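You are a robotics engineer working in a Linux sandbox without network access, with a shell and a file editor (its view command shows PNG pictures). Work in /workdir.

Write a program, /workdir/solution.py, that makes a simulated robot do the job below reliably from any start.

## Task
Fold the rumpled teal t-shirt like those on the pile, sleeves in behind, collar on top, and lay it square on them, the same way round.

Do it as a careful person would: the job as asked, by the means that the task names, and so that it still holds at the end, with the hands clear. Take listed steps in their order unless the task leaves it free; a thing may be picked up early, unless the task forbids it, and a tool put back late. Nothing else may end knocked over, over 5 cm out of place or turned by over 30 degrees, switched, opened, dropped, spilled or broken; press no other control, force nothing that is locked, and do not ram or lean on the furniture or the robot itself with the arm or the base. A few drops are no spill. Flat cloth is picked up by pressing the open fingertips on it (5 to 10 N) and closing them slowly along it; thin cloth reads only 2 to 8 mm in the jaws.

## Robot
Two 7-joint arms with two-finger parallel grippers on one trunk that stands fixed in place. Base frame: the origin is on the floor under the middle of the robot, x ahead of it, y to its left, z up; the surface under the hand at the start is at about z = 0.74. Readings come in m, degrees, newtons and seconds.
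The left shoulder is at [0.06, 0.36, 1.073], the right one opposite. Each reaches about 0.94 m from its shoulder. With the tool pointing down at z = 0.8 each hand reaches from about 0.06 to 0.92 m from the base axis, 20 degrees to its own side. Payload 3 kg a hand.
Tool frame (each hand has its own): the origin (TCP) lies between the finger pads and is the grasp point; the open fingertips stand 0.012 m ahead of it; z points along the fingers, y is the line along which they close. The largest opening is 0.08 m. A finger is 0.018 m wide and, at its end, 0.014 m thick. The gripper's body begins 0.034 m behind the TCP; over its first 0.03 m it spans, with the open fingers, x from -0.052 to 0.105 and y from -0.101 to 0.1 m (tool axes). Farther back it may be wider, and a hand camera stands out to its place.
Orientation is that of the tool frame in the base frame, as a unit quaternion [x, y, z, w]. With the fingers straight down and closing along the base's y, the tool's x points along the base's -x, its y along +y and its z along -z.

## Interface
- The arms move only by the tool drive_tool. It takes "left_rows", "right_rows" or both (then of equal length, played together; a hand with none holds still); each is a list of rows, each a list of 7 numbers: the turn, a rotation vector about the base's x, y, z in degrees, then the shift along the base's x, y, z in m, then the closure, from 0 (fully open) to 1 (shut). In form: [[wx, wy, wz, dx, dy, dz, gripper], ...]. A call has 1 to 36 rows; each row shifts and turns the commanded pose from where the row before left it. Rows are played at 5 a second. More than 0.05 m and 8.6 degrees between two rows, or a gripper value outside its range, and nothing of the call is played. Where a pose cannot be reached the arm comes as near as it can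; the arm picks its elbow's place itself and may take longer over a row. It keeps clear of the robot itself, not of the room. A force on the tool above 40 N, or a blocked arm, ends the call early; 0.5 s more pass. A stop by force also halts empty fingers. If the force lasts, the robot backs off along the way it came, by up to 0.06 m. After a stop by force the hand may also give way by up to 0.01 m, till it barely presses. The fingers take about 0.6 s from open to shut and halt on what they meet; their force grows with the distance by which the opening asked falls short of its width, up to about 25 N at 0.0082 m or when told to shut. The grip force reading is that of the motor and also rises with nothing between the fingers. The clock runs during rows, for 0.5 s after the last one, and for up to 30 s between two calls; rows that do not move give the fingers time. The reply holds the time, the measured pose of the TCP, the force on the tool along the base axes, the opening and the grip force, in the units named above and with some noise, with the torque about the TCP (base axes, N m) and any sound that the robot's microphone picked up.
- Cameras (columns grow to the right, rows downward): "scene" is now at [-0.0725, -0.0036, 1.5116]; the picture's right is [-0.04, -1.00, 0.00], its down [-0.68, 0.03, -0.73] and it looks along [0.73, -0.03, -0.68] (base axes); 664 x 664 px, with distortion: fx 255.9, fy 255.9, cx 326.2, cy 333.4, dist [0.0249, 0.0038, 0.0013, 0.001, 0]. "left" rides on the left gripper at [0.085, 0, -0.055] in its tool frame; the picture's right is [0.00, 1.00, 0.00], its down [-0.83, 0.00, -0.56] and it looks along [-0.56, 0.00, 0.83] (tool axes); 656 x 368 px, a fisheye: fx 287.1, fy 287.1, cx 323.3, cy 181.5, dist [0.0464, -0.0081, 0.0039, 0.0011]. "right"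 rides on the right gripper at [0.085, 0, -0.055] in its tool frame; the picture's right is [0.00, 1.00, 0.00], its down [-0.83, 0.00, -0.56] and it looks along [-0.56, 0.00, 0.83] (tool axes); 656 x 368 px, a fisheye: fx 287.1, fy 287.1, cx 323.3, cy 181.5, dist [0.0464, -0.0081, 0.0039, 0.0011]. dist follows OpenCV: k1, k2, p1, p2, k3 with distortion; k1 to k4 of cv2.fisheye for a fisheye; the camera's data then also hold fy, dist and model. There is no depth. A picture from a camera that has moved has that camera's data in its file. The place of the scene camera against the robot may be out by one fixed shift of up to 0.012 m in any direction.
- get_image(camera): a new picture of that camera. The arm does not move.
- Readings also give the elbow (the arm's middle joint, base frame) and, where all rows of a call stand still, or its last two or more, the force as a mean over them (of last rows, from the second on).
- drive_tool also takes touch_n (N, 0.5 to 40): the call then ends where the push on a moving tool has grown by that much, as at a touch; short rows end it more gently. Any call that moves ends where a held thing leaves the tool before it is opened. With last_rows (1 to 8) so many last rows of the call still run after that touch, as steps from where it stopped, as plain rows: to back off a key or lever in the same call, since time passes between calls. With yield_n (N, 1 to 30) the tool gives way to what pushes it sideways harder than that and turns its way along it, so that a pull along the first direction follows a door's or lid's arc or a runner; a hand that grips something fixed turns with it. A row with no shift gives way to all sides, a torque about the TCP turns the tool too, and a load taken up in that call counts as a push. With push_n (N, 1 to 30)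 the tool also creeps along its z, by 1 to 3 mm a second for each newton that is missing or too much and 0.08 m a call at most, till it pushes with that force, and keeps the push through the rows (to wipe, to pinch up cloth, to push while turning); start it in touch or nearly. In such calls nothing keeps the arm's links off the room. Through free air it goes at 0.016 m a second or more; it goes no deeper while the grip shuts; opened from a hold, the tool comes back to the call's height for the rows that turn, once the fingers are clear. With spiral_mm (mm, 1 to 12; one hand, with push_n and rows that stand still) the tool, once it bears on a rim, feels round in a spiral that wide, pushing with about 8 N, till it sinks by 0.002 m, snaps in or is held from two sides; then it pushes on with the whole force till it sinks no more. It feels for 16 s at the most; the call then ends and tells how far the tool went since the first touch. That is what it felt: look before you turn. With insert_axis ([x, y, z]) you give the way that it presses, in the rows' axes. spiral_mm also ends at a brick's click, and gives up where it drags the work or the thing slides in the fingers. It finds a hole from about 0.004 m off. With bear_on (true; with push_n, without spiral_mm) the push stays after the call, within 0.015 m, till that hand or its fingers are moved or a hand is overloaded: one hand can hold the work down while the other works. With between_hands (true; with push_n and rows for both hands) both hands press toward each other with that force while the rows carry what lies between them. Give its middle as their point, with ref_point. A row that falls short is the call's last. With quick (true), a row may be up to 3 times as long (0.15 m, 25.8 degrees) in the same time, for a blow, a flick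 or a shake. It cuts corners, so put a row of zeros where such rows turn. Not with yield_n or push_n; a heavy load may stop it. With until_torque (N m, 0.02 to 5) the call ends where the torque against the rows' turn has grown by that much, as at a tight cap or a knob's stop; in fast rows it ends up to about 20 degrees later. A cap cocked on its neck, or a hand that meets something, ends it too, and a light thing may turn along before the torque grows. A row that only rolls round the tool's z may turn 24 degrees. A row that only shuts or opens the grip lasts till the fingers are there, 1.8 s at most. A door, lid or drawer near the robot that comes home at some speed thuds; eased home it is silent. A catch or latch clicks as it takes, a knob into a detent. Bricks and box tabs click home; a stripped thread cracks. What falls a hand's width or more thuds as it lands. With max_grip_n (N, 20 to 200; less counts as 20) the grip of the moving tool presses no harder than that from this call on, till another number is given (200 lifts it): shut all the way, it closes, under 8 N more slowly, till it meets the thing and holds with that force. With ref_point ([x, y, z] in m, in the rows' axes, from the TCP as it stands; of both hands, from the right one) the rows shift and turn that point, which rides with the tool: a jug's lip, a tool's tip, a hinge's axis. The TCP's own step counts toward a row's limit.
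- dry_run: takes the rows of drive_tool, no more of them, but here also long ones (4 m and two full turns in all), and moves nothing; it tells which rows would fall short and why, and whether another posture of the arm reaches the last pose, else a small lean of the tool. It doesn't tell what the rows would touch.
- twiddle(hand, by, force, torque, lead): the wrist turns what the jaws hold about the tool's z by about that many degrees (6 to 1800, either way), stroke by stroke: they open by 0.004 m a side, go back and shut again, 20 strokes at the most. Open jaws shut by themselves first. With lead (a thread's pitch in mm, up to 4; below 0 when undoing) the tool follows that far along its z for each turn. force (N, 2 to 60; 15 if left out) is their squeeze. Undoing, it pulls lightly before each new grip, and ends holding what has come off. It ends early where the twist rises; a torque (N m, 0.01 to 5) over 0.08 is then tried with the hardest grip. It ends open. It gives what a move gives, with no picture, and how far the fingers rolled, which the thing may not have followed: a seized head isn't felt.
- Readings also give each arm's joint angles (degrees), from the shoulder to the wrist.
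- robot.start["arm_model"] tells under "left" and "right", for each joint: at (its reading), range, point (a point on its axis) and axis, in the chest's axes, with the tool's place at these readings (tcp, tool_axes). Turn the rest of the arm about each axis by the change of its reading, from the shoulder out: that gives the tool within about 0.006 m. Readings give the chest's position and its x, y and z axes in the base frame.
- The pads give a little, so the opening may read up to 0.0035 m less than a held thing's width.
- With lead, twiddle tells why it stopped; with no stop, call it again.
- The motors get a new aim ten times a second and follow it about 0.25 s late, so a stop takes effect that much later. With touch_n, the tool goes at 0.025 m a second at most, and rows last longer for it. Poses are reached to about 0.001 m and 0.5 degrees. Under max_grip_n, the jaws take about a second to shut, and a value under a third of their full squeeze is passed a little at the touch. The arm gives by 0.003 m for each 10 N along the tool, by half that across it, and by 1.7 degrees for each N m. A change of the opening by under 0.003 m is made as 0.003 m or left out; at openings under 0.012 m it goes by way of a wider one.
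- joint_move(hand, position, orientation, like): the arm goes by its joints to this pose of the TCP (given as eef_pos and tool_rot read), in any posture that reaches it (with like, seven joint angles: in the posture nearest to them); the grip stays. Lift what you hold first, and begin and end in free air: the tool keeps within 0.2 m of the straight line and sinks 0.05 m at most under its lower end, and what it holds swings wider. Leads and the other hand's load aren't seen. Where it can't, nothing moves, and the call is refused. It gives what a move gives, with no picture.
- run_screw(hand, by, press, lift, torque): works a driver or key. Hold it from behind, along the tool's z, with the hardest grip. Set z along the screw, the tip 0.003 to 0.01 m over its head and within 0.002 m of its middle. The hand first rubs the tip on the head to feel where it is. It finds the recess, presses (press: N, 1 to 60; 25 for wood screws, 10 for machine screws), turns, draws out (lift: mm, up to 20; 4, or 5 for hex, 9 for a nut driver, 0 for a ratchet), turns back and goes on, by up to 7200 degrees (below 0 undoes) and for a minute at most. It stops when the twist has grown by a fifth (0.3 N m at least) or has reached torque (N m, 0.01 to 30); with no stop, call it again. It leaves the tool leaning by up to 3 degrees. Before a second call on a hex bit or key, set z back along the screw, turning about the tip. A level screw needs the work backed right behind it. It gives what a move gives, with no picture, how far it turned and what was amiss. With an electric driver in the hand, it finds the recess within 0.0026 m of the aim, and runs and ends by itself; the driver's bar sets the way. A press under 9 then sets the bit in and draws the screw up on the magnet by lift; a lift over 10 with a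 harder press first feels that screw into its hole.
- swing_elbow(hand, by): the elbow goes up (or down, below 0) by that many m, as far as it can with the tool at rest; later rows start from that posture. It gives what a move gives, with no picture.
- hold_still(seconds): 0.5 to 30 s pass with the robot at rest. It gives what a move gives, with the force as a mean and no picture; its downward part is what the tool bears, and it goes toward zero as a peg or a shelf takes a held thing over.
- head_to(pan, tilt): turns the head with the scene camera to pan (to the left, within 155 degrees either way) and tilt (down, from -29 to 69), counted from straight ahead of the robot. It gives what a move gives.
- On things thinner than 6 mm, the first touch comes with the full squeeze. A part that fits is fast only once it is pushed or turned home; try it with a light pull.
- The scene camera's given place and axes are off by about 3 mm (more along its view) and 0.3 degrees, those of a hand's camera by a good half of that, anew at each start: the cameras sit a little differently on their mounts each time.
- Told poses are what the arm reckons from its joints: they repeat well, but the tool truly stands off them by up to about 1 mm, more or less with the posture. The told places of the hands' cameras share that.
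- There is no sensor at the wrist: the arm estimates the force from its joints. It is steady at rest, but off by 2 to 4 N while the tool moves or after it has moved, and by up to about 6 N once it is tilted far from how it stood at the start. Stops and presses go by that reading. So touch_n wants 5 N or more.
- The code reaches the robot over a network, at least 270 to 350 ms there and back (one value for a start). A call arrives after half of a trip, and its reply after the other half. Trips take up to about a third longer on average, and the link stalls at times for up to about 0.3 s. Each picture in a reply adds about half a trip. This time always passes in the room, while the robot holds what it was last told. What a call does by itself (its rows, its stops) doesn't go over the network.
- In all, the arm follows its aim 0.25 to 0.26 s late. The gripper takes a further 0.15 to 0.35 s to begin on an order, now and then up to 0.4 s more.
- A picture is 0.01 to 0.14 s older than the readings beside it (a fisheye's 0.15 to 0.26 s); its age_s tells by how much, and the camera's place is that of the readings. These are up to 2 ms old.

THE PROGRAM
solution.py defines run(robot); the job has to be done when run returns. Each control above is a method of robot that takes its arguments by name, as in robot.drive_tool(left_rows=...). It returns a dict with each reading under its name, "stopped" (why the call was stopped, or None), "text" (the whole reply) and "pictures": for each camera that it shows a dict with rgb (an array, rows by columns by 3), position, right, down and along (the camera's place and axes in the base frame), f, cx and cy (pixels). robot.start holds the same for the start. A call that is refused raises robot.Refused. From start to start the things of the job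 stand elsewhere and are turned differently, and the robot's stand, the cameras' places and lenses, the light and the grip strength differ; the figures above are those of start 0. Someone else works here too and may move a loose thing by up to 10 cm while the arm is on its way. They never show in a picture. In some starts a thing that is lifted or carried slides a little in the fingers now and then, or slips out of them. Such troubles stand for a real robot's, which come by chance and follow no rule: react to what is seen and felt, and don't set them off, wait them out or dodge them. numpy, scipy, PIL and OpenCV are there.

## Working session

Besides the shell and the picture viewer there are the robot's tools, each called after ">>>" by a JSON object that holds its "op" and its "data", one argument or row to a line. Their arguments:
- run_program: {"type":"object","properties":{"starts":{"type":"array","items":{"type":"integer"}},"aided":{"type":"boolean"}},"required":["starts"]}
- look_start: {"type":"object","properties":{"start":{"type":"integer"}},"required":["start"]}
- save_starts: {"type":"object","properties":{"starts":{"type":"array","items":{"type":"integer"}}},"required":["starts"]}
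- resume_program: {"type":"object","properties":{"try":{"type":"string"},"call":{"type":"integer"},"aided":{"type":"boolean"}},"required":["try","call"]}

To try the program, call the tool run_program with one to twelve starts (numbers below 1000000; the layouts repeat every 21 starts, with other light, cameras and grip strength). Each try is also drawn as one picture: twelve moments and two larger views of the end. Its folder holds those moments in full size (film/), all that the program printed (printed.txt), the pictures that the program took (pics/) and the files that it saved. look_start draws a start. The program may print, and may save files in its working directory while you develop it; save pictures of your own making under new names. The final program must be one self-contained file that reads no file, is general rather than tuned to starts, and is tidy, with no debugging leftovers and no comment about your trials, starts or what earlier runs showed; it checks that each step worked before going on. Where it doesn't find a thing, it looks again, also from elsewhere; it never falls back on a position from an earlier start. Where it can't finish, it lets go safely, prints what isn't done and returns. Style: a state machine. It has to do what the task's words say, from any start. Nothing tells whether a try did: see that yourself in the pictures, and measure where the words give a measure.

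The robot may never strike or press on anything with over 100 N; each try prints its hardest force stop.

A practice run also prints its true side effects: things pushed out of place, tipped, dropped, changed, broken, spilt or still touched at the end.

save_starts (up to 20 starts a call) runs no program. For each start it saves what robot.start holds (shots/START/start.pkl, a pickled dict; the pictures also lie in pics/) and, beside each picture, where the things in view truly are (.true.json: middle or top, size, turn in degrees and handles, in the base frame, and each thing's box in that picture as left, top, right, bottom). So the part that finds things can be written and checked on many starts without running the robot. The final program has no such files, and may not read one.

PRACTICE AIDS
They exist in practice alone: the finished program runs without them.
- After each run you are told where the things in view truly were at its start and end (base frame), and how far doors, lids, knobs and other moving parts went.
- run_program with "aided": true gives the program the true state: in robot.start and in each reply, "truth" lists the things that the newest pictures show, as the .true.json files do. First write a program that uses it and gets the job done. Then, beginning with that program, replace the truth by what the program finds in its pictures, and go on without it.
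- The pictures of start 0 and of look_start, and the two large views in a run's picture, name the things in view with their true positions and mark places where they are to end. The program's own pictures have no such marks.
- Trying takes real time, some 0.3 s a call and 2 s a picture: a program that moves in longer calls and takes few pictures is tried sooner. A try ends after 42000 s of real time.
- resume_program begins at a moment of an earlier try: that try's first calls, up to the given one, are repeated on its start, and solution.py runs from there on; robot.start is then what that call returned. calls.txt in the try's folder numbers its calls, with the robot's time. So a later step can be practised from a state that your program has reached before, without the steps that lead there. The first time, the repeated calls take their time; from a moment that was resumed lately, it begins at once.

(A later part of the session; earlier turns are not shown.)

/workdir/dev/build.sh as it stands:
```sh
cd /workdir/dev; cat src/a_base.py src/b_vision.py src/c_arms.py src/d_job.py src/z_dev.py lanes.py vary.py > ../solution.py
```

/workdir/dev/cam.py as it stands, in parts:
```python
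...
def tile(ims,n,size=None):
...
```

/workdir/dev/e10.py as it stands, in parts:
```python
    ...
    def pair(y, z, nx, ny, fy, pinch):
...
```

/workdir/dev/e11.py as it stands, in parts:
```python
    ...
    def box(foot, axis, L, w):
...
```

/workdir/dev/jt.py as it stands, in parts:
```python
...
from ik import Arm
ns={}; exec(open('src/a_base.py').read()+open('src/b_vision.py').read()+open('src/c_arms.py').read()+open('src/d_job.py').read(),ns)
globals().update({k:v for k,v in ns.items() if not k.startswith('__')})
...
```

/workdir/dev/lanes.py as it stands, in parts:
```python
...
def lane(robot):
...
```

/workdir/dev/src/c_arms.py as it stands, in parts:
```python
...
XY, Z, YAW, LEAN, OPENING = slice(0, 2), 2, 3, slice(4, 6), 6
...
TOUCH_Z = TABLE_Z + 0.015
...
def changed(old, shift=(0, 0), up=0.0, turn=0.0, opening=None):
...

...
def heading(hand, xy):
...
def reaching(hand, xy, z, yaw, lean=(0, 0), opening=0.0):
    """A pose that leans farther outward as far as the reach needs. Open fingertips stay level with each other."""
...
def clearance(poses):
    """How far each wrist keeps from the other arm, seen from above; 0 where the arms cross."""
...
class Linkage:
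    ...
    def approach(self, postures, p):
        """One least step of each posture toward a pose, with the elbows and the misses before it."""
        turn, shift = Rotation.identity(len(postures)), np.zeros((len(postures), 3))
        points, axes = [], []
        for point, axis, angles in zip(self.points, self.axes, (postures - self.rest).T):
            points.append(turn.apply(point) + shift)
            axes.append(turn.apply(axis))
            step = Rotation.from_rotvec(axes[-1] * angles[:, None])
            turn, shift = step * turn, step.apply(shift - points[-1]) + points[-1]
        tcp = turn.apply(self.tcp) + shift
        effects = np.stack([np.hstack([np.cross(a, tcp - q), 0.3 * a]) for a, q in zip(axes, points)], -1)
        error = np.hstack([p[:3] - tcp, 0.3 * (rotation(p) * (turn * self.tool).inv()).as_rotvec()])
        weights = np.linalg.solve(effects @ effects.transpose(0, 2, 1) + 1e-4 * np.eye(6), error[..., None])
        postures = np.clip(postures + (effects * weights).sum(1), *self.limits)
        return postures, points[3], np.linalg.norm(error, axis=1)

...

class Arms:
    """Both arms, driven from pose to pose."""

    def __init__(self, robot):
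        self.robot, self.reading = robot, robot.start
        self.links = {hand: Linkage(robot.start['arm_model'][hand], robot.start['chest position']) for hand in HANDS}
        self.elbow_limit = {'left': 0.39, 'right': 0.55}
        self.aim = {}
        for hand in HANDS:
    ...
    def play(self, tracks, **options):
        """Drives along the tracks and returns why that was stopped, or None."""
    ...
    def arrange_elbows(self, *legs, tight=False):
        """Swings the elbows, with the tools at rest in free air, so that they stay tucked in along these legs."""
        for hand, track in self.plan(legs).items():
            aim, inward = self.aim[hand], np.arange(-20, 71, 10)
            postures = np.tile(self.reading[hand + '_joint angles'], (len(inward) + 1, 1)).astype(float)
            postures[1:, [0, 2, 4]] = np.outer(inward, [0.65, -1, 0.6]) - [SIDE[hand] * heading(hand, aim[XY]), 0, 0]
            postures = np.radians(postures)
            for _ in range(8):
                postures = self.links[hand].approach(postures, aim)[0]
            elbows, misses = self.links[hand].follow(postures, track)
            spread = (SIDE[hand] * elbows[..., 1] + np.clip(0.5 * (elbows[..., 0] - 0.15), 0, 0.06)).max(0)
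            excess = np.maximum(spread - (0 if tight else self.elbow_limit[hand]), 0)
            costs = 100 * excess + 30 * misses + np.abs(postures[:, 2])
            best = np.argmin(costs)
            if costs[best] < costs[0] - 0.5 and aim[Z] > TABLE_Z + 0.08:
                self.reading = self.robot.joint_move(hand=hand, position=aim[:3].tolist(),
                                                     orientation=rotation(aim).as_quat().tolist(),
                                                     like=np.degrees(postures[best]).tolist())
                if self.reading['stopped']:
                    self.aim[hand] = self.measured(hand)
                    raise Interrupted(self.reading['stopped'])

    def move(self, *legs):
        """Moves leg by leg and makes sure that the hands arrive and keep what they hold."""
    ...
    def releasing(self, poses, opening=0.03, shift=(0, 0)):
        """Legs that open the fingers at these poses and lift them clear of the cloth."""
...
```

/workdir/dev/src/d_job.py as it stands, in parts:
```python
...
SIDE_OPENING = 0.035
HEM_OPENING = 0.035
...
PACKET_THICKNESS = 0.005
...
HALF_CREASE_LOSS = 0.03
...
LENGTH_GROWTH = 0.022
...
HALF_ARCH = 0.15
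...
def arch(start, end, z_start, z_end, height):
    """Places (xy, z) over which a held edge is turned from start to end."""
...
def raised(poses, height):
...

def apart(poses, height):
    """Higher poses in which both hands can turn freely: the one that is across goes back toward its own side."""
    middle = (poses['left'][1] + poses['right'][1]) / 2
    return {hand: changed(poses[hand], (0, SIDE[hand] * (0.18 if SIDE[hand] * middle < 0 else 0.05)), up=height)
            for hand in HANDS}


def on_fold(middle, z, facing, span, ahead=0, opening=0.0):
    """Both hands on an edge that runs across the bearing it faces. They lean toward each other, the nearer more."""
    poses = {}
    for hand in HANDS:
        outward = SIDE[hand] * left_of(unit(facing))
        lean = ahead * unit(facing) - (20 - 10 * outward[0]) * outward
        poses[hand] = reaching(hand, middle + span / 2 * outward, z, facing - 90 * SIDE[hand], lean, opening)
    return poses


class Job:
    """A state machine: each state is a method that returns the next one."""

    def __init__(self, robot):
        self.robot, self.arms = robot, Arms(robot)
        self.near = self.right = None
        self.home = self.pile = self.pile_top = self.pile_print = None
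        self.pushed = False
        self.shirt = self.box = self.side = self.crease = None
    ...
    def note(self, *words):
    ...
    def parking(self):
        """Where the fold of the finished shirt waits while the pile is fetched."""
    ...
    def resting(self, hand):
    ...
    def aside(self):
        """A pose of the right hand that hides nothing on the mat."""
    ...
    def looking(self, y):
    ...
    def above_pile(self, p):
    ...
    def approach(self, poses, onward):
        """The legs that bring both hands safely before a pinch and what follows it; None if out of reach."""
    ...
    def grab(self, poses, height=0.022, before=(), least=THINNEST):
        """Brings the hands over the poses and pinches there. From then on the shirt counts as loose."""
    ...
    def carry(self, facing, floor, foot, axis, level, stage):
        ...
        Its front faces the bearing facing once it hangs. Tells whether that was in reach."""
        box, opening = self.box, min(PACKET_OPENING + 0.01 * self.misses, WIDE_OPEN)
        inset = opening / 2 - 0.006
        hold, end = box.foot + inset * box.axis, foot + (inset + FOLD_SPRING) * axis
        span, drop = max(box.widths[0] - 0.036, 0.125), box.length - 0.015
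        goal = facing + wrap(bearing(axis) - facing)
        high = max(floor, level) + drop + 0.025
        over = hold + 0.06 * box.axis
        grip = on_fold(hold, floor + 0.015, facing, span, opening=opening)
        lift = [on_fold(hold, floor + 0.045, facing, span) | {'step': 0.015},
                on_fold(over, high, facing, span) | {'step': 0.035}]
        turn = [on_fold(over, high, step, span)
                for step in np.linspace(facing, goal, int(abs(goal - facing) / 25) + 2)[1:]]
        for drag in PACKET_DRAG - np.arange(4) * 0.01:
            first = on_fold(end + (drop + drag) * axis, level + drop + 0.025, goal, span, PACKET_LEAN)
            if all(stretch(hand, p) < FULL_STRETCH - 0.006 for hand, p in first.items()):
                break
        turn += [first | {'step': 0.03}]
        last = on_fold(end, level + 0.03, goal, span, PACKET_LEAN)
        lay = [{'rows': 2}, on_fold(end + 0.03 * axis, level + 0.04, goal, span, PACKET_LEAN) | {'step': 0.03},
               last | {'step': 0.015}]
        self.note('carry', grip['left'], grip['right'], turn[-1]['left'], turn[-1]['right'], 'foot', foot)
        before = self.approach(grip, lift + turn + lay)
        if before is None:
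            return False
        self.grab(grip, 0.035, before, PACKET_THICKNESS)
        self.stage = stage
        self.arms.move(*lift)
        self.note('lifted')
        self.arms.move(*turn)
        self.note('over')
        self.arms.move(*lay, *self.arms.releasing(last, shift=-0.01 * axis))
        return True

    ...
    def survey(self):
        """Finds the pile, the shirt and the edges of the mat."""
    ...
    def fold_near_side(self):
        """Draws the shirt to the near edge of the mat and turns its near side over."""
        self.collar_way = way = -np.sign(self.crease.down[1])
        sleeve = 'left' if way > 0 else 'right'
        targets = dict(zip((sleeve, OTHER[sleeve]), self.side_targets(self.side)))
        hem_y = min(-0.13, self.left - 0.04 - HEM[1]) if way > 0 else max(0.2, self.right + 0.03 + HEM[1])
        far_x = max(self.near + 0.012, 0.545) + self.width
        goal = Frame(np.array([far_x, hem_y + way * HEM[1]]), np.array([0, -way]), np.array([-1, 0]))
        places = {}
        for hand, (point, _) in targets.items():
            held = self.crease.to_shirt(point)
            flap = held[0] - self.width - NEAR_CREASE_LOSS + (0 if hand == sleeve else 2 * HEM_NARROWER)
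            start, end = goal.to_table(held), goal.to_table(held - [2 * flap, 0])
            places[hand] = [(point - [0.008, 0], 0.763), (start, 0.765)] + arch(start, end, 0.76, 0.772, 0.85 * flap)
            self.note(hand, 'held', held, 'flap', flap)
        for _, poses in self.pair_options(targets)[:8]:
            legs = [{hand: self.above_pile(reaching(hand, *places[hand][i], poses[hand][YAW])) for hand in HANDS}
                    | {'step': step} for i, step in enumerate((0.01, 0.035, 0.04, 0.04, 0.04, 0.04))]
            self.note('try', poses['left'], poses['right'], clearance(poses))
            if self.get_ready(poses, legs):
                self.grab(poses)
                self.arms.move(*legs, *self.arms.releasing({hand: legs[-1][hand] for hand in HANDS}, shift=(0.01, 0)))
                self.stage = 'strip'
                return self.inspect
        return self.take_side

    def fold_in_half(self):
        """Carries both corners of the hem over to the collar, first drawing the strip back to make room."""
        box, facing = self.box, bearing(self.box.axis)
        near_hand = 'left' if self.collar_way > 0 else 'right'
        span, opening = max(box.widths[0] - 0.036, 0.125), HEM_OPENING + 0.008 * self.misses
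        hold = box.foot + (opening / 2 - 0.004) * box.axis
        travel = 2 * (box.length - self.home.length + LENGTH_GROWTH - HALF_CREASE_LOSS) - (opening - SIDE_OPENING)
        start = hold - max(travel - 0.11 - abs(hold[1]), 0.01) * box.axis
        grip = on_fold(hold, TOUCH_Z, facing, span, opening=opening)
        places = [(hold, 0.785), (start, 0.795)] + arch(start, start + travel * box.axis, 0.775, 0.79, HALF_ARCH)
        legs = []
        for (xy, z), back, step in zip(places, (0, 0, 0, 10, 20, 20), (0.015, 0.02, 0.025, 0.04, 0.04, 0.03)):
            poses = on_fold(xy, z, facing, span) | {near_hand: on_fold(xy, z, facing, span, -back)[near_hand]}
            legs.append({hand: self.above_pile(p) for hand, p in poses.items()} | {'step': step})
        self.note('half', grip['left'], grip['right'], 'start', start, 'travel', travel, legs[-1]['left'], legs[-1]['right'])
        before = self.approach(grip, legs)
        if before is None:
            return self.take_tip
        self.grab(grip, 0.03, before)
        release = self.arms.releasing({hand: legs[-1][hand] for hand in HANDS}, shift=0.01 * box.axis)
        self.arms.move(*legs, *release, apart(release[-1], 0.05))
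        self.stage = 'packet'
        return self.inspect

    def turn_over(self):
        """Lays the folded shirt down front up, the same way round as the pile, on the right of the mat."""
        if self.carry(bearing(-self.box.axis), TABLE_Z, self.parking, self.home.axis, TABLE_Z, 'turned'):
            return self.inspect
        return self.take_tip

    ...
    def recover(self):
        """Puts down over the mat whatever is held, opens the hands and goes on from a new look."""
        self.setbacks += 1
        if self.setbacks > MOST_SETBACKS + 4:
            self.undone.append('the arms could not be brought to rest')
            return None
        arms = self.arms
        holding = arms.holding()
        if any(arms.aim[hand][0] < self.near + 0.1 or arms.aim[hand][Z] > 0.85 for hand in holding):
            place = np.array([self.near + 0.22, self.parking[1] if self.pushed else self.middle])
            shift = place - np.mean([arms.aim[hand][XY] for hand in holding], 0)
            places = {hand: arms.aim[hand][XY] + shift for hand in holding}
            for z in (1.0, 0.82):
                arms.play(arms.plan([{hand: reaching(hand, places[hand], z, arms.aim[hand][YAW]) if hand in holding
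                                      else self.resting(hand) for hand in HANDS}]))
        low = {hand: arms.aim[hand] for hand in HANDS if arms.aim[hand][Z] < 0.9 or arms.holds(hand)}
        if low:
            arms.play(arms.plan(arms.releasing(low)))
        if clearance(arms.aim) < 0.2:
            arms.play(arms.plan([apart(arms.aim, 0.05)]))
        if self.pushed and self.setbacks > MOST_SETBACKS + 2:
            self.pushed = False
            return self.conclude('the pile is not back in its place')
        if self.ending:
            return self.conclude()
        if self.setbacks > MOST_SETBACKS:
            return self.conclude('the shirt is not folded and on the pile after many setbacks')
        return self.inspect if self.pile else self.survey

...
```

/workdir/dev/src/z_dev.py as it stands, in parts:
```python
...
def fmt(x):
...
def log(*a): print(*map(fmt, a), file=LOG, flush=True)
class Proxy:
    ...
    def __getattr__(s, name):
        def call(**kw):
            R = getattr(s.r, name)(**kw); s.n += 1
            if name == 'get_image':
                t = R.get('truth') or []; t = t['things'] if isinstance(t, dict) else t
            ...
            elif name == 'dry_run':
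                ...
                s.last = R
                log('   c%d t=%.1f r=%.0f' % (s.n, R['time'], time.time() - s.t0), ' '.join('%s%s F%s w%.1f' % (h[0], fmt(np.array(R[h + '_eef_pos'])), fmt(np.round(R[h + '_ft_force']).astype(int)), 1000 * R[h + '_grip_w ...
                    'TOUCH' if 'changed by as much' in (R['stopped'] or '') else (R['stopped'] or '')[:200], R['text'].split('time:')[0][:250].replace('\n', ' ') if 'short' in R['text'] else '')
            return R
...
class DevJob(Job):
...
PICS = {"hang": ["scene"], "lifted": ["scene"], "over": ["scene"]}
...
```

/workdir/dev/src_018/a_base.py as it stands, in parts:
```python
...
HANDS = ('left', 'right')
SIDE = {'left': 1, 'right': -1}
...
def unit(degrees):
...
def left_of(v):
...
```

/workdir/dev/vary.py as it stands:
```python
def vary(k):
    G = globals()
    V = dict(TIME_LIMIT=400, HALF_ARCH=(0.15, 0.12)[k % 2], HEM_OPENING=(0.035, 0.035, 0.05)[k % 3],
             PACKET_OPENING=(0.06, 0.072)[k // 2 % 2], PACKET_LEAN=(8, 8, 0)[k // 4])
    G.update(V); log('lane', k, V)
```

View /workdir/dev/o.png

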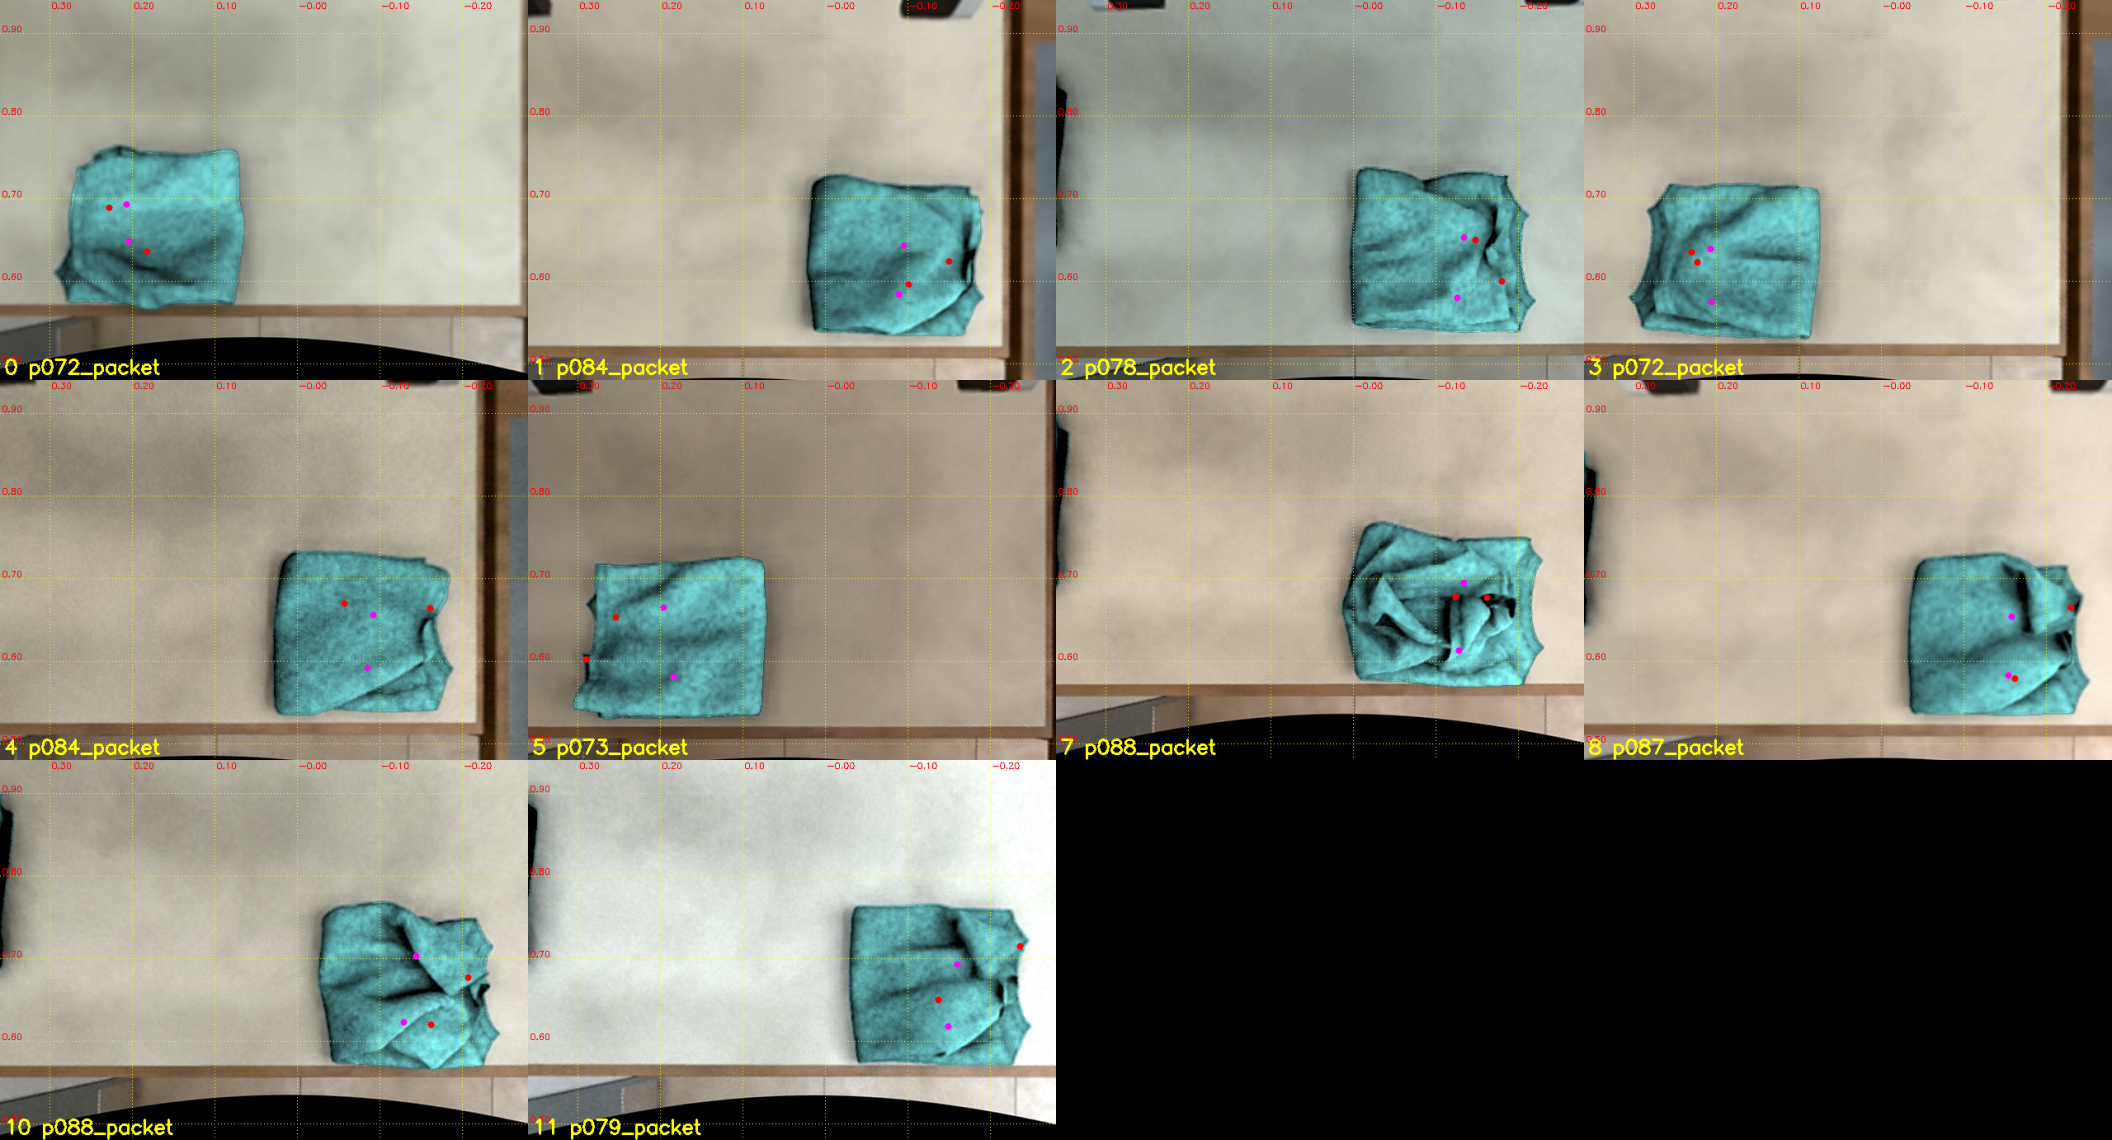

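```bash
cd /workdir/dev; python3 - <<'EOF'
import re
p='src/c_arms.py'; s=open(p).read()
old=s[s.index("        postures = np.clip(postures + (effects * weights).sum(1), *self.limits)"):s.index("class Arms:")]
new='''        steps = (effects * weights).sum(1)
        steps /= np.maximum(np.abs(steps).max(1, keepdims=True) / 0.4, 1)
        return np.clip(postures + steps, *self.limits), points[3], np.linalg.norm(error, axis=1)

    def follow(self, postures, track):
        """For each posture: the elbow's places along a track, and the worst strain by misses, limits and jerks."""
        elbows, strains = [], []
        for p in track:
            before = postures
            for _ in range(3):
                postures, elbow, miss = self.approach(postures, p)
            room = np.minimum(postures - self.limits[0], self.limits[1] - postures).min(1)
            jerk = np.abs(postures - before).max(1)
            elbows.append(elbow)
            strains.append(30 * miss + 12 * np.maximum(0.15 - room, 0) + 4 * np.maximum(jerk - 0.25, 0))
        return np.array(elbows), np.max(strains, 0)


'''
s=s.replace(old,new)
old=s[s.index("            postures = np.tile(self.reading[hand + '_joint angles']"):s.index("            spread = (SIDE[hand]")]
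new='''            turn, roll = SIDE[hand] * heading(hand, aim[XY]), SIDE[hand] * aim[YAW]
            guesses = np.outer(inward, [0.65, 0, -1, 0, 0.6, 0, 0]) + [-turn, 30, 0, 100, 0, 60, roll - turn]
            postures = np.radians([self.reading[hand + '_joint angles'], *guesses])
            for _ in range(10):
                postures = self.links[hand].approach(postures, aim)[0]
            elbows, strains = self.links[hand].follow(postures, track)
'''
s=s.replace(old,new).replace("costs = 100 * excess + 30 * misses +","costs = 100 * excess + strains +")
open(p,'w').write(s)

p='src/d_job.py'; s=open(p).read()
old=s[s.index("def apart("):s.index("class Job:")]
new='''def apart(poses, height):
    """Higher, upright poses in which both hands can turn freely: the one that is across goes back toward its side."""
    middle = (poses['left'][1] + poses['right'][1]) / 2
    return {hand: reaching(hand, p[XY] + [0, SIDE[hand] * (0.18 if SIDE[hand] * middle < 0 else 0.06)], p[Z] + height,
                           p[YAW], opening=p[OPENING]) for hand, p in poses.items() if hand in HANDS}


def on_fold(middle, z, facing, span, ahead=0, opening=0.0, dodge=0):
    """Both hands on an edge that runs across the bearing it faces. They lean toward each other, the nearer more.

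    With dodge, the nearer hand also leans out of the way of the other arm."""
    poses = {}
    for hand in HANDS:
        outward = SIDE[hand] * left_of(unit(facing))
        lean = (ahead - dodge * (outward[0] < -0.7)) * unit(facing) - (20 - 10 * outward[0]) * outward
        poses[hand] = reaching(hand, middle + span / 2 * outward, z, facing - 90 * SIDE[hand], lean, opening)
    return poses


'''
s=s.replace(old,new)
s=s.replace("far_x = max(self.near + 0.012, 0.545) + self.width","far_x = max(self.near - 0.006, 0.545) + self.width")
old=s[s.index("        near_hand = 'left' if self.collar_way > 0 else 'right'\n"):s.index("    def turn_over(self):")]
new='''        span, opening = max(box.widths[0] - 0.036, 0.125), HEM_OPENING + 0.008 * self.misses
        hold = box.foot + (opening / 2 - 0.004) * box.axis
        travel = 2 * (box.length - self.home.length + LENGTH_GROWTH - HALF_CREASE_LOSS) - (opening - SIDE_OPENING)
        start = hold - max(travel - 0.11 - abs(hold[1]), 0.01) * box.axis
        grip = on_fold(hold, TOUCH_Z, facing, span, opening=opening)
        places = [(hold, 0.785), (start, 0.795)] + arch(start, start + travel * box.axis, 0.775, 0.79, HALF_ARCH)
        steps = (0.015, 0.02, 0.025, 0.04, 0.04, 0.03)
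        for dodge in (10, 16, 22):
            poses = [on_fold(xy, z, facing, span, dodge=share * dodge)
                     for (xy, z), share in zip(places, (0, 0, 0, 0.4, 1, 1))]
            poses = [{hand: self.above_pile(p) for hand, p in pair.items()} for pair in poses]
            legs = [pair | {'step': step} for pair, step in zip(poses, steps)]
            legs += self.arms.releasing(poses[-1], shift=0.01 * box.axis)
            legs += [apart(legs[-1], 0.06)]
            self.note('half', dodge, grip['left'], grip['right'], 'start', start, 'travel', travel, poses[-1]['left'], poses[-1]['right'])
            before = self.approach(grip, legs)
            if before:
                self.grab(grip, 0.03, before)
                self.arms.move(*legs)
                self.stage = 'packet'
                return self.inspect
        return self.take_tip

'''
s=s.replace(old,new)
open(p,'w').write(s)
EOF
grep -n "dodge" src/d_job.py
```

```text
56:def on_fold(middle, z, facing, span, ahead=0, opening=0.0, dodge=0):
59:    With dodge, the nearer hand also leans out of the way of the other arm."""
63:        lean = (ahead - dodge * (outward[0] < -0.7)) * unit(facing) - (20 - 10 * outward[0]) * outward
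624:        for dodge in (10, 16, 22):
625:            poses = [on_fold(xy, z, facing, span, dodge=share * dodge)
631:            self.note('half', dodge, grip['left'], grip['right'], 'start', start, 'travel', travel, poses[-1]['left'], poses[-1]['right'])
```

```bash
cd /workdir/dev; python3 - <<'EOF'
p='src/d_job.py'; s=open(p).read()
s=s.replace('''        grip = on_fold(hold, floor + 0.015, facing, span, opening=opening)
        lift = [on_fold(hold, floor + 0.045, facing, span) | {'step': 0.015},
                on_fold(over, high, facing, span) | {'step': 0.035}]
        turn = [''','''        turn = [''')
old=s[s.index("        self.note('carry', grip"):s.index("        self.grab(grip, 0.035, before, PACKET_THICKNESS)")]
new='''        for dodge in (0, 6, 11):
            grip = on_fold(hold, floor + 0.015, facing, span, opening=opening, dodge=dodge)
            lift = [on_fold(hold, floor + 0.045, facing, span, dodge=dodge) | {'step': 0.015},
                    on_fold(over, high, facing, span) | {'step': 0.035}]
            self.note('carry', dodge, grip['left'], grip['right'], turn[-1]['left'], turn[-1]['right'], 'foot', foot)
            before = self.approach(grip, lift + turn + lay)
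            if before:
                break
        else:
            return False
'''
s=s.replace(old,new)
s=s.replace('''        if clearance(arms.aim) < 0.2:
            arms.play(arms.plan([apart(arms.aim, 0.05)]))
''','''        if clearance(arms.aim) < 0.2:
            arms.play(arms.plan([apart(arms.aim, 0.05)]))
        arms.arrange_elbows({hand: self.resting(hand) for hand in HANDS})
''')
open(p,'w').write(s)
p='src/z_dev.py'; s=open(p).read()
s=s.replace("""'q3 %.0f %.0f ey %.2f' % (R['left_joint angles'][2], R['right_joint angles'][2], R['left_elbow'][1])""","""'q', ' '.join(fmt(np.round(R[h + '_joint angles']).astype(int)[[2, 4, 5, 6]]) for h in HANDS), 'ey %.2f' % R['left_elbow'][1]""")
open(p,'w').write(s)
EOF
cat > e11.py <<'EOF'
def run(robot):
    import copy
    k = lane(robot); job = DevJob(Proxy(robot)); job.survey(); arms = job.arms; PICS.clear()
    def box(foot, axis, L, w):
        b = copy.copy(job.home); b.axis = np.array(axis, float); b.across = left_of(b.axis); b.foot = np.array(foot); b.length = L; b.widths = np.array([w, w]); b.width = w; b.centre = b.foot + b.axis * L / 2; return b
    plan = arms.plan; move = arms.move; UP = 0.07
    def lifted(legs): return [{h: (changed(p, up=UP, opening=max(p[OPENING], 0.002)) if h in HANDS else p) for h, p in leg.items()} for leg in legs]
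    def grab(poses, height=0.022, before=(), least=0):
        move(*before, raised(poses, UP)); arms.move = lambda *legs: move(*lifted(legs))
    job.grab = grab
    def attempt(name, state, looks, after):
        try:
            move(looks); nxt = state(); arms.move = move; move(after); log('RESULT', name, nxt.__name__)
        except Exception as e:
            log('RESULT', name, 'EXC', e); arms.move = move; job.recover(); move(after)
    x = max(job.near - 0.006, 0.545) + 0.086
    look = {'left': job.looking(max(job.middle, 0)), 'right': job.aside()}; look2 = {'left': job.resting('left'), 'right': job.looking(job.parking[1])}
    for way, hem in ((-1, 0.22), (1, -0.135)):
        job.collar_way = way
        job.box = box((x, hem), (0, way), 0.425, 0.162); attempt('half %d' % way, job.fold_in_half, look, look)
        y = (0.07, 0.095)[k % 2]
        job.box = box((x + 0.004, -way * y), (0, way), 0.206, 0.176); attempt('turn %d %.2f' % (way, y), job.turn_over, look, look2)
    job.pile = box(job.dock - 0.114 * unit(5), unit(5), 0.228, 0.181); job.stage = 'turned'
    job.box = box(job.parking, unit(0), 0.225, 0.178); attempt('lay', job.lay_on_pile, look2, look2)
EOF
cat > probe.sh <<'EOF'
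cd /workdir/dev; cat src/a_base.py src/b_vision.py src/c_arms.py src/d_job.py src/z_dev.py lanes.py vary.py e11.py > ../solution.py
EOF
sh build.sh; timeout 560 python3 fake2.py /workdir/solution.py 0 1 2 3 6 7 2>&1 | cut -c1-250
```

```text
   0 fold_in_half CLOSE  0.089 [ 0.6  -0.12  0.84  0.   30.    0.    0.  ] [  0.73  -0.12   0.84 180.   -10.    -0.     0.  ]
   0 return_pile PILE left [  0.667   0.087   0.759 -91.273   0.171  40.      0.   ]
The shirt lies folded on the pile.
0 time 271 cpu 10.0 finish [('survey', 'l', -9), ('fold_near_side', 'l', 1), ('fold_in_half', 'l', -18), ('fetch_pile', 'l', -11), ('fetch_pile', 'l', -50), ('fetch_pile', 'l', 4), ('return_pile', 'l', -14)] 
      fetch_pile (0.031, [0.39, 0.36], [0.79, 0.6, 0.76], -44)
      return_pile (0.034, [0.34, 0.37], [0.78, 0.45, 1.05], -16)
   1 fold_in_half CLOSE  0.093 [ 0.56 -0.12  0.84  0.   30.    0.    0.  ] [  0.7   -0.12   0.84 180.   -10.    -0.     0.  ]
   1 return_pile PILE left [  0.655   0.143   0.759 -90.815  -0.104  40.      0.   ]
The shirt lies folded on the pile.
1 time 283 cpu 9.7 finish [('fold_far_side', 'l', 0), ('fetch_pile', 'l', 0), ('fetch_pile', 'l', -53), ('fetch_pile', 'l', 4), ('lay_on_pile', 'r', 1)] 
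      fetch_pile (0.029, [0.31, 0.42], [0.74, 0.51, 0.89], 5)
   2 fold_in_half CLOSE  0.071 [   0.7     0.18    0.84 -180.    -10.     -0.      0.  ] [ 0.56  0.18  0.84  0.   30.    0.    0.  ]
   2 return_pile PILE left [  0.657   0.083   0.759 -90.241  -0.639  39.995   0.   ]
The shirt lies folded on the pile.
2 time 270 cpu 9.2 finish [('survey', 'l', -28), ('take_tip', 'l', 1), ('take_side', 'l', -8), ('fold_in_half', 'r', -49), ('fetch_pile', 'l', -22), ('fetch_pile', 'l', -53), ('fetch_pile', 'l', 4), ('lay_on_pile', 'l', -22), ('return_pile', 'l', -30
      trail (0.023, [0.0, 0.38], [0.42, 0.28, 1.0], -5)
      spread (0.023, [0.32, 0.33], [0.68, 0.26, 0.79], 3)
      take_side (0.019, [0.37, 0.33], [0.82, 0.25, 0.83], 8)
      fold_far_side (0.019, [0.37, 0.33], [0.82, 0.25, 0.83], 8)
      fold_in_half (0.017, [0.34, 0.33], [0.7, 0.25, 0.8], 6)
      fetch_pile (0.02, [0.31, 0.33], [0.74, 0.41, 0.89], -18)
      lay_on_pile (0.029, [0.31, 0.32], [0.82, 0.22, 1.02], -7)
      finish (0.014, [0.09, 0.39], [0.5, 0.28, 1.0], -32)
   3 fold_in_half CLOSE  0.101 [   0.7     0.24    0.84 -180.     -7.5    -0.      0.  ] [ 0.56  0.18  0.84  0.   22.5   0.    0.  ]
   3 return_pile PILE left [  0.655   0.142   0.759 -90.704  -0.284  39.999   0.   ]
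The shirt lies folded on the pile.
3 time 296 cpu 10.0 finish [('fold_in_half', 'r', -49), ('fetch_pile', 'l', 0), ('fetch_pile', 'l', -53), ('fetch_pile', 'l', 4)] 
      fetch_pile (0.03, [0.31, 0.42], [0.74, 0.51, 0.89], 5)
   6 fold_in_half CLOSE  0.101 [   0.73    0.24    0.84 -180.     -7.5    -0.      0.  ] [ 0.6   0.18  0.84  0.   22.5  -0.    0.  ]
   6 return_pile PILE left [  0.668   0.134   0.759 -90.598  -0.319  39.999   0.   ]
The shirt lies folded on the pile.
6 time 275 cpu 9.3 finish [('fold_in_half', 'r', -45), ('fetch_pile', 'l', -50), ('fetch_pile', 'l', 4)] 
      fetch_pile (0.028, [0.34, 0.44], [0.79, 0.51, 0.89], 15)
   7 fold_in_half CLOSE  0.065 [   0.73    0.19    0.84 -180.    -10.     -0.      0.  ] [ 0.6   0.19  0.84  0.   30.    0.    0.  ]
   7 return_pile PILE left [  0.689   0.084   0.759 -90.505  -0.35   33.998   0.   ]
The shirt lies folded on the pile.
7 time 294 cpu 9.9 finish [('survey', 'l', -46), ('take_tip', 'l', 1), ('trail', 'l', 0), ('fold_in_half', 'l', -25), ('fold_in_half', 'r', -45), ('fetch_pile', 'l', -34), ('fetch_pile', 'l', -50), ('fetch_pile', 'l', -5), ('lay_on_pile', 'l', -22), 
      trail (0.029, [0.38, 0.32], [0.85, 0.27, 0.8], -3)
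      spread (0.027, [0.36, 0.32], [0.85, 0.27, 0.9], -3)
      take_side (0.02, [0.37, 0.33], [0.83, 0.25, 0.83], 7)
      fold_far_side (0.02, [0.37, 0.33], [0.83, 0.25, 0.83], 7)
      fold_in_half (0.033, [0.35, 0.32], [0.73, 0.27, 0.8], -1)
      fetch_pile (0.014, [0.38, 0.33], [0.79, 0.56, 0.76], -44)
      lay_on_pile (0.03, [0.34, 0.33], [0.85, 0.22, 1.02], -3)
      return_pile (0.034, [0.34, 0.33], [0.78, 0.41, 1.05], -39)
```

```bash
cd /workdir/dev; sh probe.sh
```

```text
(no output)
```

>>> {"op": "run_program", "data": {
  "starts": [2,3,6,7],
  "aided": true
}}

```text
start 2: the program ran to its end; ended at 138 s after 42 calls; force stops 0; side effects: none; picture: runs/022_start2/film.png
truly, at the start (base frame, m): teal school t-shirt middle [0.709, -0.014, 0.766], its own corners (two of the hem, then the upper outer ends) [[0.724, -0.025, 0.741], [0.707, 0.04, 0.741], [0.695, 0.08, 0.745], [0.753, -0.102, 0.741]], the middle of its top edge [0.739, 0.097, 0.741], 24% lying open; suede brush middle [0.533, -0.425, 0.76], turned 0.0 degrees; folded school t-shirt middle [0.751, 0.437, 0.771], turned -89.0 degrees; label feeder middle [0.744, -0.49, 0.777], turned -90.0 degrees; folded school t-shirt middle [0.749, 0.44, 0.75], turned -91.0 degrees; bootlace box middle [0.583, -0.52, 0.755], turned -5.0 degrees
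truly, at the end (base frame, m): teal school t-shirt middle [0.709, -0.014, 0.766], its own corners (two of the hem, then the upper outer ends) [[0.724, -0.025, 0.741], [0.707, 0.04, 0.741], [0.695, 0.08, 0.745], [0.753, -0.102, 0.741]], the middle of its top edge [0.739, 0.097, 0.741], 24% lying open; folded school t-shirt middle [0.751, 0.437, 0.771], turned -89.0 degrees; folded school t-shirt middle [0.749, 0.44, 0.75], turned -91.0 degrees; suede brush middle [0.533, -0.425, 0.76], turned 0.0 degrees
truly, parts that move: small brown carton left bottom flap turns from 90 (shut) to 0 (open) degrees: 0 at the start, 0 to 0 on the way, 0 at the end; small brown carton left wall turns from 90 (shut) to 0 (open) degrees: 2 at the start, 2 to 2 on the way, 2 at the end; small brown carton front bottom flap turns from 90 (shut) to 0 (open) degrees: 0 at the start, 0 to 0 on the way, 0 at the end; small brown carton left top flap turns from 90 (shut) to 0 (open) degrees: 0 at the start, 0 to 0 on the way, 0 at the end; small brown carton front top flap turns from 90 (shut) to 0 (open) degrees: 0 at the start, 0 to 0 on the way, 0 at the end; small brown carton back bottom flap turns from 90 (shut) to 0 (open) degrees: 0 at the start, 0 to 0 on the way, 0 at the end

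start 3: the program ran to its end; ended at 129 s after 37 calls; force stops 0; side effects: none; picture: runs/022_start3/film.png
truly, at the start (base frame, m): teal school t-shirt middle [0.695, 0.164, 0.766], its own corners (two of the hem, then the upper outer ends) [[0.714, 0.165, 0.741], [0.66, 0.204, 0.741], [0.625, 0.228, 0.745], [0.785, 0.124, 0.741]], the middle of its top edge [0.648, 0.269, 0.741], 24% lying open; suede brush middle [0.533, -0.325, 0.76], turned 0.0 degrees; dubbin pot middle [0.483, -0.42, 0.762], turned -80.0 degrees; folded school t-shirt middle [0.751, 0.537, 0.771], turned -89.0 degrees; bootlace box middle [0.583, -0.42, 0.755], turned -5.0 degrees; folded school t-shirt middle [0.749, 0.54, 0.75], turned -91.0 degrees; label feeder middle [0.744, -0.39, 0.777], turned -90.0 degrees
truly, at the end (base frame, m): teal school t-shirt middle [0.695, 0.164, 0.766], its own corners (two of the hem, then the upper outer ends) [[0.714, 0.165, 0.741], [0.66, 0.204, 0.741], [0.625, 0.228, 0.745], [0.785, 0.124, 0.741]], the middle of its top edge [0.648, 0.269, 0.741], 24% lying open; folded school t-shirt middle [0.751, 0.537, 0.771], turned -89.0 degrees; folded school t-shirt middle [0.749, 0.54, 0.75], turned -91.0 degrees; suede brush middle [0.533, -0.325, 0.76], turned 0.0 degrees
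truly, parts that move: small brown carton left bottom flap turns from 90 (shut) to 0 (open) degrees: 0 at the start, 0 to 0 on the way, 0 at the end; small brown carton left wall turns from 90 (shut) to 0 (open) degrees: 2 at the start, 2 to 2 on the way, 2 at the end; small brown carton front bottom flap turns from 90 (shut) to 0 (open) degrees: 0 at the start, 0 to 0 on the way, 0 at the end; small brown carton left top flap turns from 90 (shut) to 0 (open) degrees: 0 at the start, 0 to 0 on the way, 0 at the end; small brown carton front top flap turns from 90 (shut) to 0 (open) degrees: 0 at the start, 0 to 0 on the way, 0 at the end; small brown carton back bottom flap turns from 90 (shut) to 0 (open) degrees: 0 at the start, 0 to 0 on the way, 0 at the end; small brown carton back wall turns from 90 (shut) to 0 (open) degrees: 178 at the start, 178 to 178 on the way, 178 at the end; small brown carton back top flap turns from 90 (shut) to 0 (open) degrees: 0 at the start, 0 to 0 on the way, 0 at the end

start 6: the program ran to its end; ended at 128 s after 37 calls; force stops 0; side effects: none; picture: runs/022_start6/film.png
truly, at the start (base frame, m): teal school t-shirt middle [0.727, 0.164, 0.766], its own corners (two of the hem, then the upper outer ends) [[0.744, 0.157, 0.741], [0.714, 0.216, 0.741], [0.695, 0.254, 0.745], [0.788, 0.087, 0.741]], the middle of its top edge [0.734, 0.279, 0.741], 24% lying open; suede brush middle [0.583, -0.325, 0.76], turned 0.0 degrees; label feeder middle [0.794, -0.39, 0.777], turned -90.0 degrees; bootlace box middle [0.633, -0.42, 0.755], turned -5.0 degrees; folded school t-shirt middle [0.801, 0.537, 0.771], turned -89.0 degrees; dubbin pot middle [0.533, -0.42, 0.762], turned -80.0 degrees
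truly, at the end (base frame, m): teal school t-shirt middle [0.727, 0.164, 0.766], its own corners (two of the hem, then the upper outer ends) [[0.744, 0.157, 0.741], [0.714, 0.216, 0.741], [0.695, 0.254, 0.745], [0.788, 0.087, 0.741]], the middle of its top edge [0.734, 0.279, 0.741], 24% lying open; folded school t-shirt middle [0.801, 0.537, 0.771], turned -89.0 degrees; folded school t-shirt middle [0.799, 0.54, 0.75], turned -91.0 degrees; suede brush middle [0.583, -0.325, 0.76], turned 0.0 degrees; label feeder middle [0.794, -0.39, 0.777], turned -90.0 degrees
truly, parts that move: small brown carton left bottom flap turns from 90 (shut) to 0 (open) degrees: 0 at the start, 0 to 0 on the way, 0 at the end; small brown carton left wall turns from 90 (shut) to 0 (open) degrees: 2 at the start, 2 to 2 on the way, 2 at the end; small brown carton front bottom flap turns from 90 (shut) to 0 (open) degrees: 0 at the start, 0 to 0 on the way, 0 at the end; small brown carton left top flap turns from 90 (shut) to 0 (open) degrees: 0 at the start, 0 to 0 on the way, 0 at the end; small brown carton front top flap turns from 90 (shut) to 0 (open) degrees: 0 at the start, 0 to 0 on the way, 0 at the end; small brown carton back bottom flap turns from 90 (shut) to 0 (open) degrees: 0 at the start, 0 to 0 on the way, 0 at the end; small brown carton back wall turns from 90 (shut) to 0 (open) degrees: 178 at the start, 178 to 178 on the way, 178 at the end; small brown carton back top flap turns from 90 (shut) to 0 (open) degrees: 0 at the start, 0 to 0 on the way, 0 at the end

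start 7: the program ran to its end; ended at 146 s after 49 calls; force stops 0; side effects: none; picture: runs/022_start7/film.png
truly, at the start (base frame, m): teal school t-shirt middle [0.712, -0.005, 0.766], its own corners (two of the hem, then the upper outer ends) [[0.73, -0.011, 0.741], [0.693, 0.045, 0.741], [0.669, 0.08, 0.745], [0.782, -0.075, 0.741]], the middle of its top edge [0.705, 0.11, 0.741], 24% lying open; suede brush middle [0.583, -0.425, 0.76], turned 0.0 degrees; folded school t-shirt middle [0.801, 0.437, 0.771], turned -89.0 degrees; dubbin pot middle [0.533, -0.52, 0.762], turned -80.0 degrees; bootlace box middle [0.633, -0.52, 0.755], turned -5.0 degrees; folded school t-shirt middle [0.799, 0.44, 0.75], turned -91.0 degrees; label feeder middle [0.794, -0.49, 0.777], turned -90.0 degrees
truly, at the end (base frame, m): teal school t-shirt middle [0.712, -0.005, 0.766], its own corners (two of the hem, then the upper outer ends) [[0.73, -0.011, 0.741], [0.693, 0.045, 0.741], [0.669, 0.08, 0.745], [0.782, -0.075, 0.741]], the middle of its top edge [0.705, 0.11, 0.741], 24% lying open; folded school t-shirt middle [0.801, 0.437, 0.771], turned -89.0 degrees; folded school t-shirt middle [0.799, 0.44, 0.75], turned -91.0 degrees; suede brush middle [0.583, -0.425, 0.76], turned 0.0 degrees
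truly, parts that move: small brown carton left bottom flap turns from 90 (shut) to 0 (open) degrees: 0 at the start, 0 to 0 on the way, 0 at the end; small brown carton front bottom flap turns from 90 (shut) to 0 (open) degrees: 0 at the start, 0 to 0 on the way, 0 at the end; small brown carton left wall turns from 90 (shut) to 0 (open) degrees: 2 at the start, 2 to 2 on the way, 2 at the end; small brown carton left top flap turns from 90 (shut) to 0 (open) degrees: 0 at the start, 0 to 0 on the way, 0 at the end; small brown carton front top flap turns from 90 (shut) to 0 (open) degrees: 0 at the start, 0 to 0 on the way, 0 at the end; small brown carton back bottom flap turns from 90 (shut) to 0 (open) degrees: 0 at the start, 0 to 0 on the way, 0 at the end
```

```bash
cd /workdir/runs; for k in 2 3 6 7; do echo == $k; grep -v "pic p\|^pile\|^lifted\|^over" 022_start$k/log.txt | sed -E 's/ F\[[^]]*\]//g; s/ w[0-9.]+//g; s/ r=[0-9]+//; s/^(half|carry) ([0-9]+) .*/\1 \2/; s/; another posture of the arm reaches the last pose//g' | cut -c1-200 | tail -n +4 | grep -v "^   c.*ey [0-9.]* *$" ; done
```

```text
== 2
mat [0.522,-0.324]
half 10
   c7 t=13.7 l[0.632,0.009,1.1] r[0.422,-0.52,1.0] q [-22,14,86,24] [-47,-27,54,-53] ey 0.22 joint  
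RESULT half -1 inspect
carry 0
   c13 t=36.1 l[0.632,0.01,1.102] r[0.422,-0.52,1.0] q [-24,15,86,24] [-1,-1,48,-73] ey 0.22 joint  
   c19 t=57.5 l[0.505,0.258,0.993] r[0.629,-0.154,1.089] q [-52,-15,48,-29] [12,1,76,14] ey 0.42  stopped in row 12 (left hand): the arm was blocked (forearm on something outside); the commanded pose 
RESULT turn -1 0.07 EXC stopped in row 12 (left hand): the arm was blocked (forearm on something outside); the commanded pose is now the measured one
   c20 t=60.0 l[0.506,0.258,0.993] r[0.628,-0.154,1.088] q [0,2,46,-41] [12,1,75,14] ey 0.35 joint  
half 10
   c23 t=67.1 l[0.633,0.009,1.1] r[0.421,-0.52,0.999] q [-24,15,86,24] [-15,-7,49,-69] ey 0.22 joint  
RESULT half 1 inspect
carry 0
RESULT turn 1 0.07 inspect
carry 0
   c36 t=118.0 l[0.502,0.282,1.0] r[0.633,-0.149,1.099] q [-23,-6,49,-35] [-6,4,79,17] ey 0.38 joint  
RESULT lay check_lay
== 3
half 10
   c6 t=13.8 l[0.634,0.113,1.1] r[0.424,-0.52,1.0] q [11,0,80,24] [-47,-27,53,-53] ey 0.31 joint  
RESULT half -1 inspect
carry 0
   c12 t=38.7 l[0.634,0.112,1.102] r[0.424,-0.52,1.0] q [9,1,80,23] [-1,0,49,-73] ey 0.30 joint  
RESULT turn -1 0.10 inspect
half 10
RESULT half 1 inspect
carry 0
RESULT turn 1 0.10 inspect
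carry 0
RESULT lay check_lay
== 6
half 10
   c6 t=11.8 l[0.677,0.106,1.101] r[0.468,-0.52,1.0] q [10,-1,85,23] [-44,-17,50,-59] ey 0.29 joint  
RESULT half -1 inspect
carry 0
   c12 t=36.2 l[0.678,0.106,1.103] r[0.468,-0.52,1.0] q [7,0,85,23] [0,0,48,-71] ey 0.29 joint  
RESULT turn -1 0.07 inspect
half 10
RESULT half 1 inspect
carry 0
RESULT turn 1 0.07 inspect
carry 0
RESULT lay check_lay
== 7
mat [0.572,-0.322]
half 10
   c7 t=13.8 l[0.682,0.011,1.1] r[0.472,-0.519,1.0] q [-40,29,95,18] [-45,-16,50,-59] ey 0.19 joint  
dry c8 right hand would fall short: row 10 (row 10: the arm would meet the other arm; short by 0.06 m and 10.0 degrees)
   c9 t=16.3 l[0.682,0.01,1.1] r[0.472,-0.52,1.0] q [-7,8,92,26] [-44,-16,50,-59] ey 0.23 joint  
RESULT half -1 inspect
carry 0
   c15 t=39.0 l[0.682,0.012,1.101] r[0.472,-0.52,1.0] q [-19,15,93,23] [0,0,49,-71] ey 0.22 joint  
dry c16 right hand would fall short: row 8 (row 8: the arm would meet the other arm; short by 0.027 m and 1.0 degrees)
dry c17 right hand would fall short: row 9 (row 9: the arm would meet the other arm; short by 0.012 m and 0.0 degrees)
carry 6
dry c18 left hand would fall short: row 8 (row 8: the arm would meet the other arm; short by 0.039 m and 6.0 degrees)
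RESULT turn -1 0.10 inspect
half 10
   c26 t=70.5 l[0.682,0.011,1.1] r[0.473,-0.52,1.0] q [-17,14,93,24] [23,7,49,-76] ey 0.22 joint  
RESULT half 1 inspect
carry 0
   c32 t=92.0 l[0.682,0.01,1.099] r[0.472,-0.519,1.001] q [-5,7,92,27] [-22,-7,49,-66] ey 0.23 joint  
dry c33 left hand would fall short: row 9 (row 9: the arm would meet the other arm; short by 0.003 m and 0.0 degrees)
dry c34 left hand would fall short: row 9 (row 9: the arm would meet the other arm; short by 0.003 m and 0.0 degrees)
carry 6
RESULT turn 1 0.10 inspect
carry 0
   c42 t=123.0 l[0.552,0.282,1.0] r[0.683,-0.149,1.1] q [-18,-1,49,-40] [-35,17,86,9] ey 0.35 joint  
   c43 t=125.9 l[0.552,0.282,1.0] r[0.682,-0.151,1.1] q [-18,-1,49,-40] [0,2,84,18] ey 0.35 joint  
RESULT lay check_lay
```

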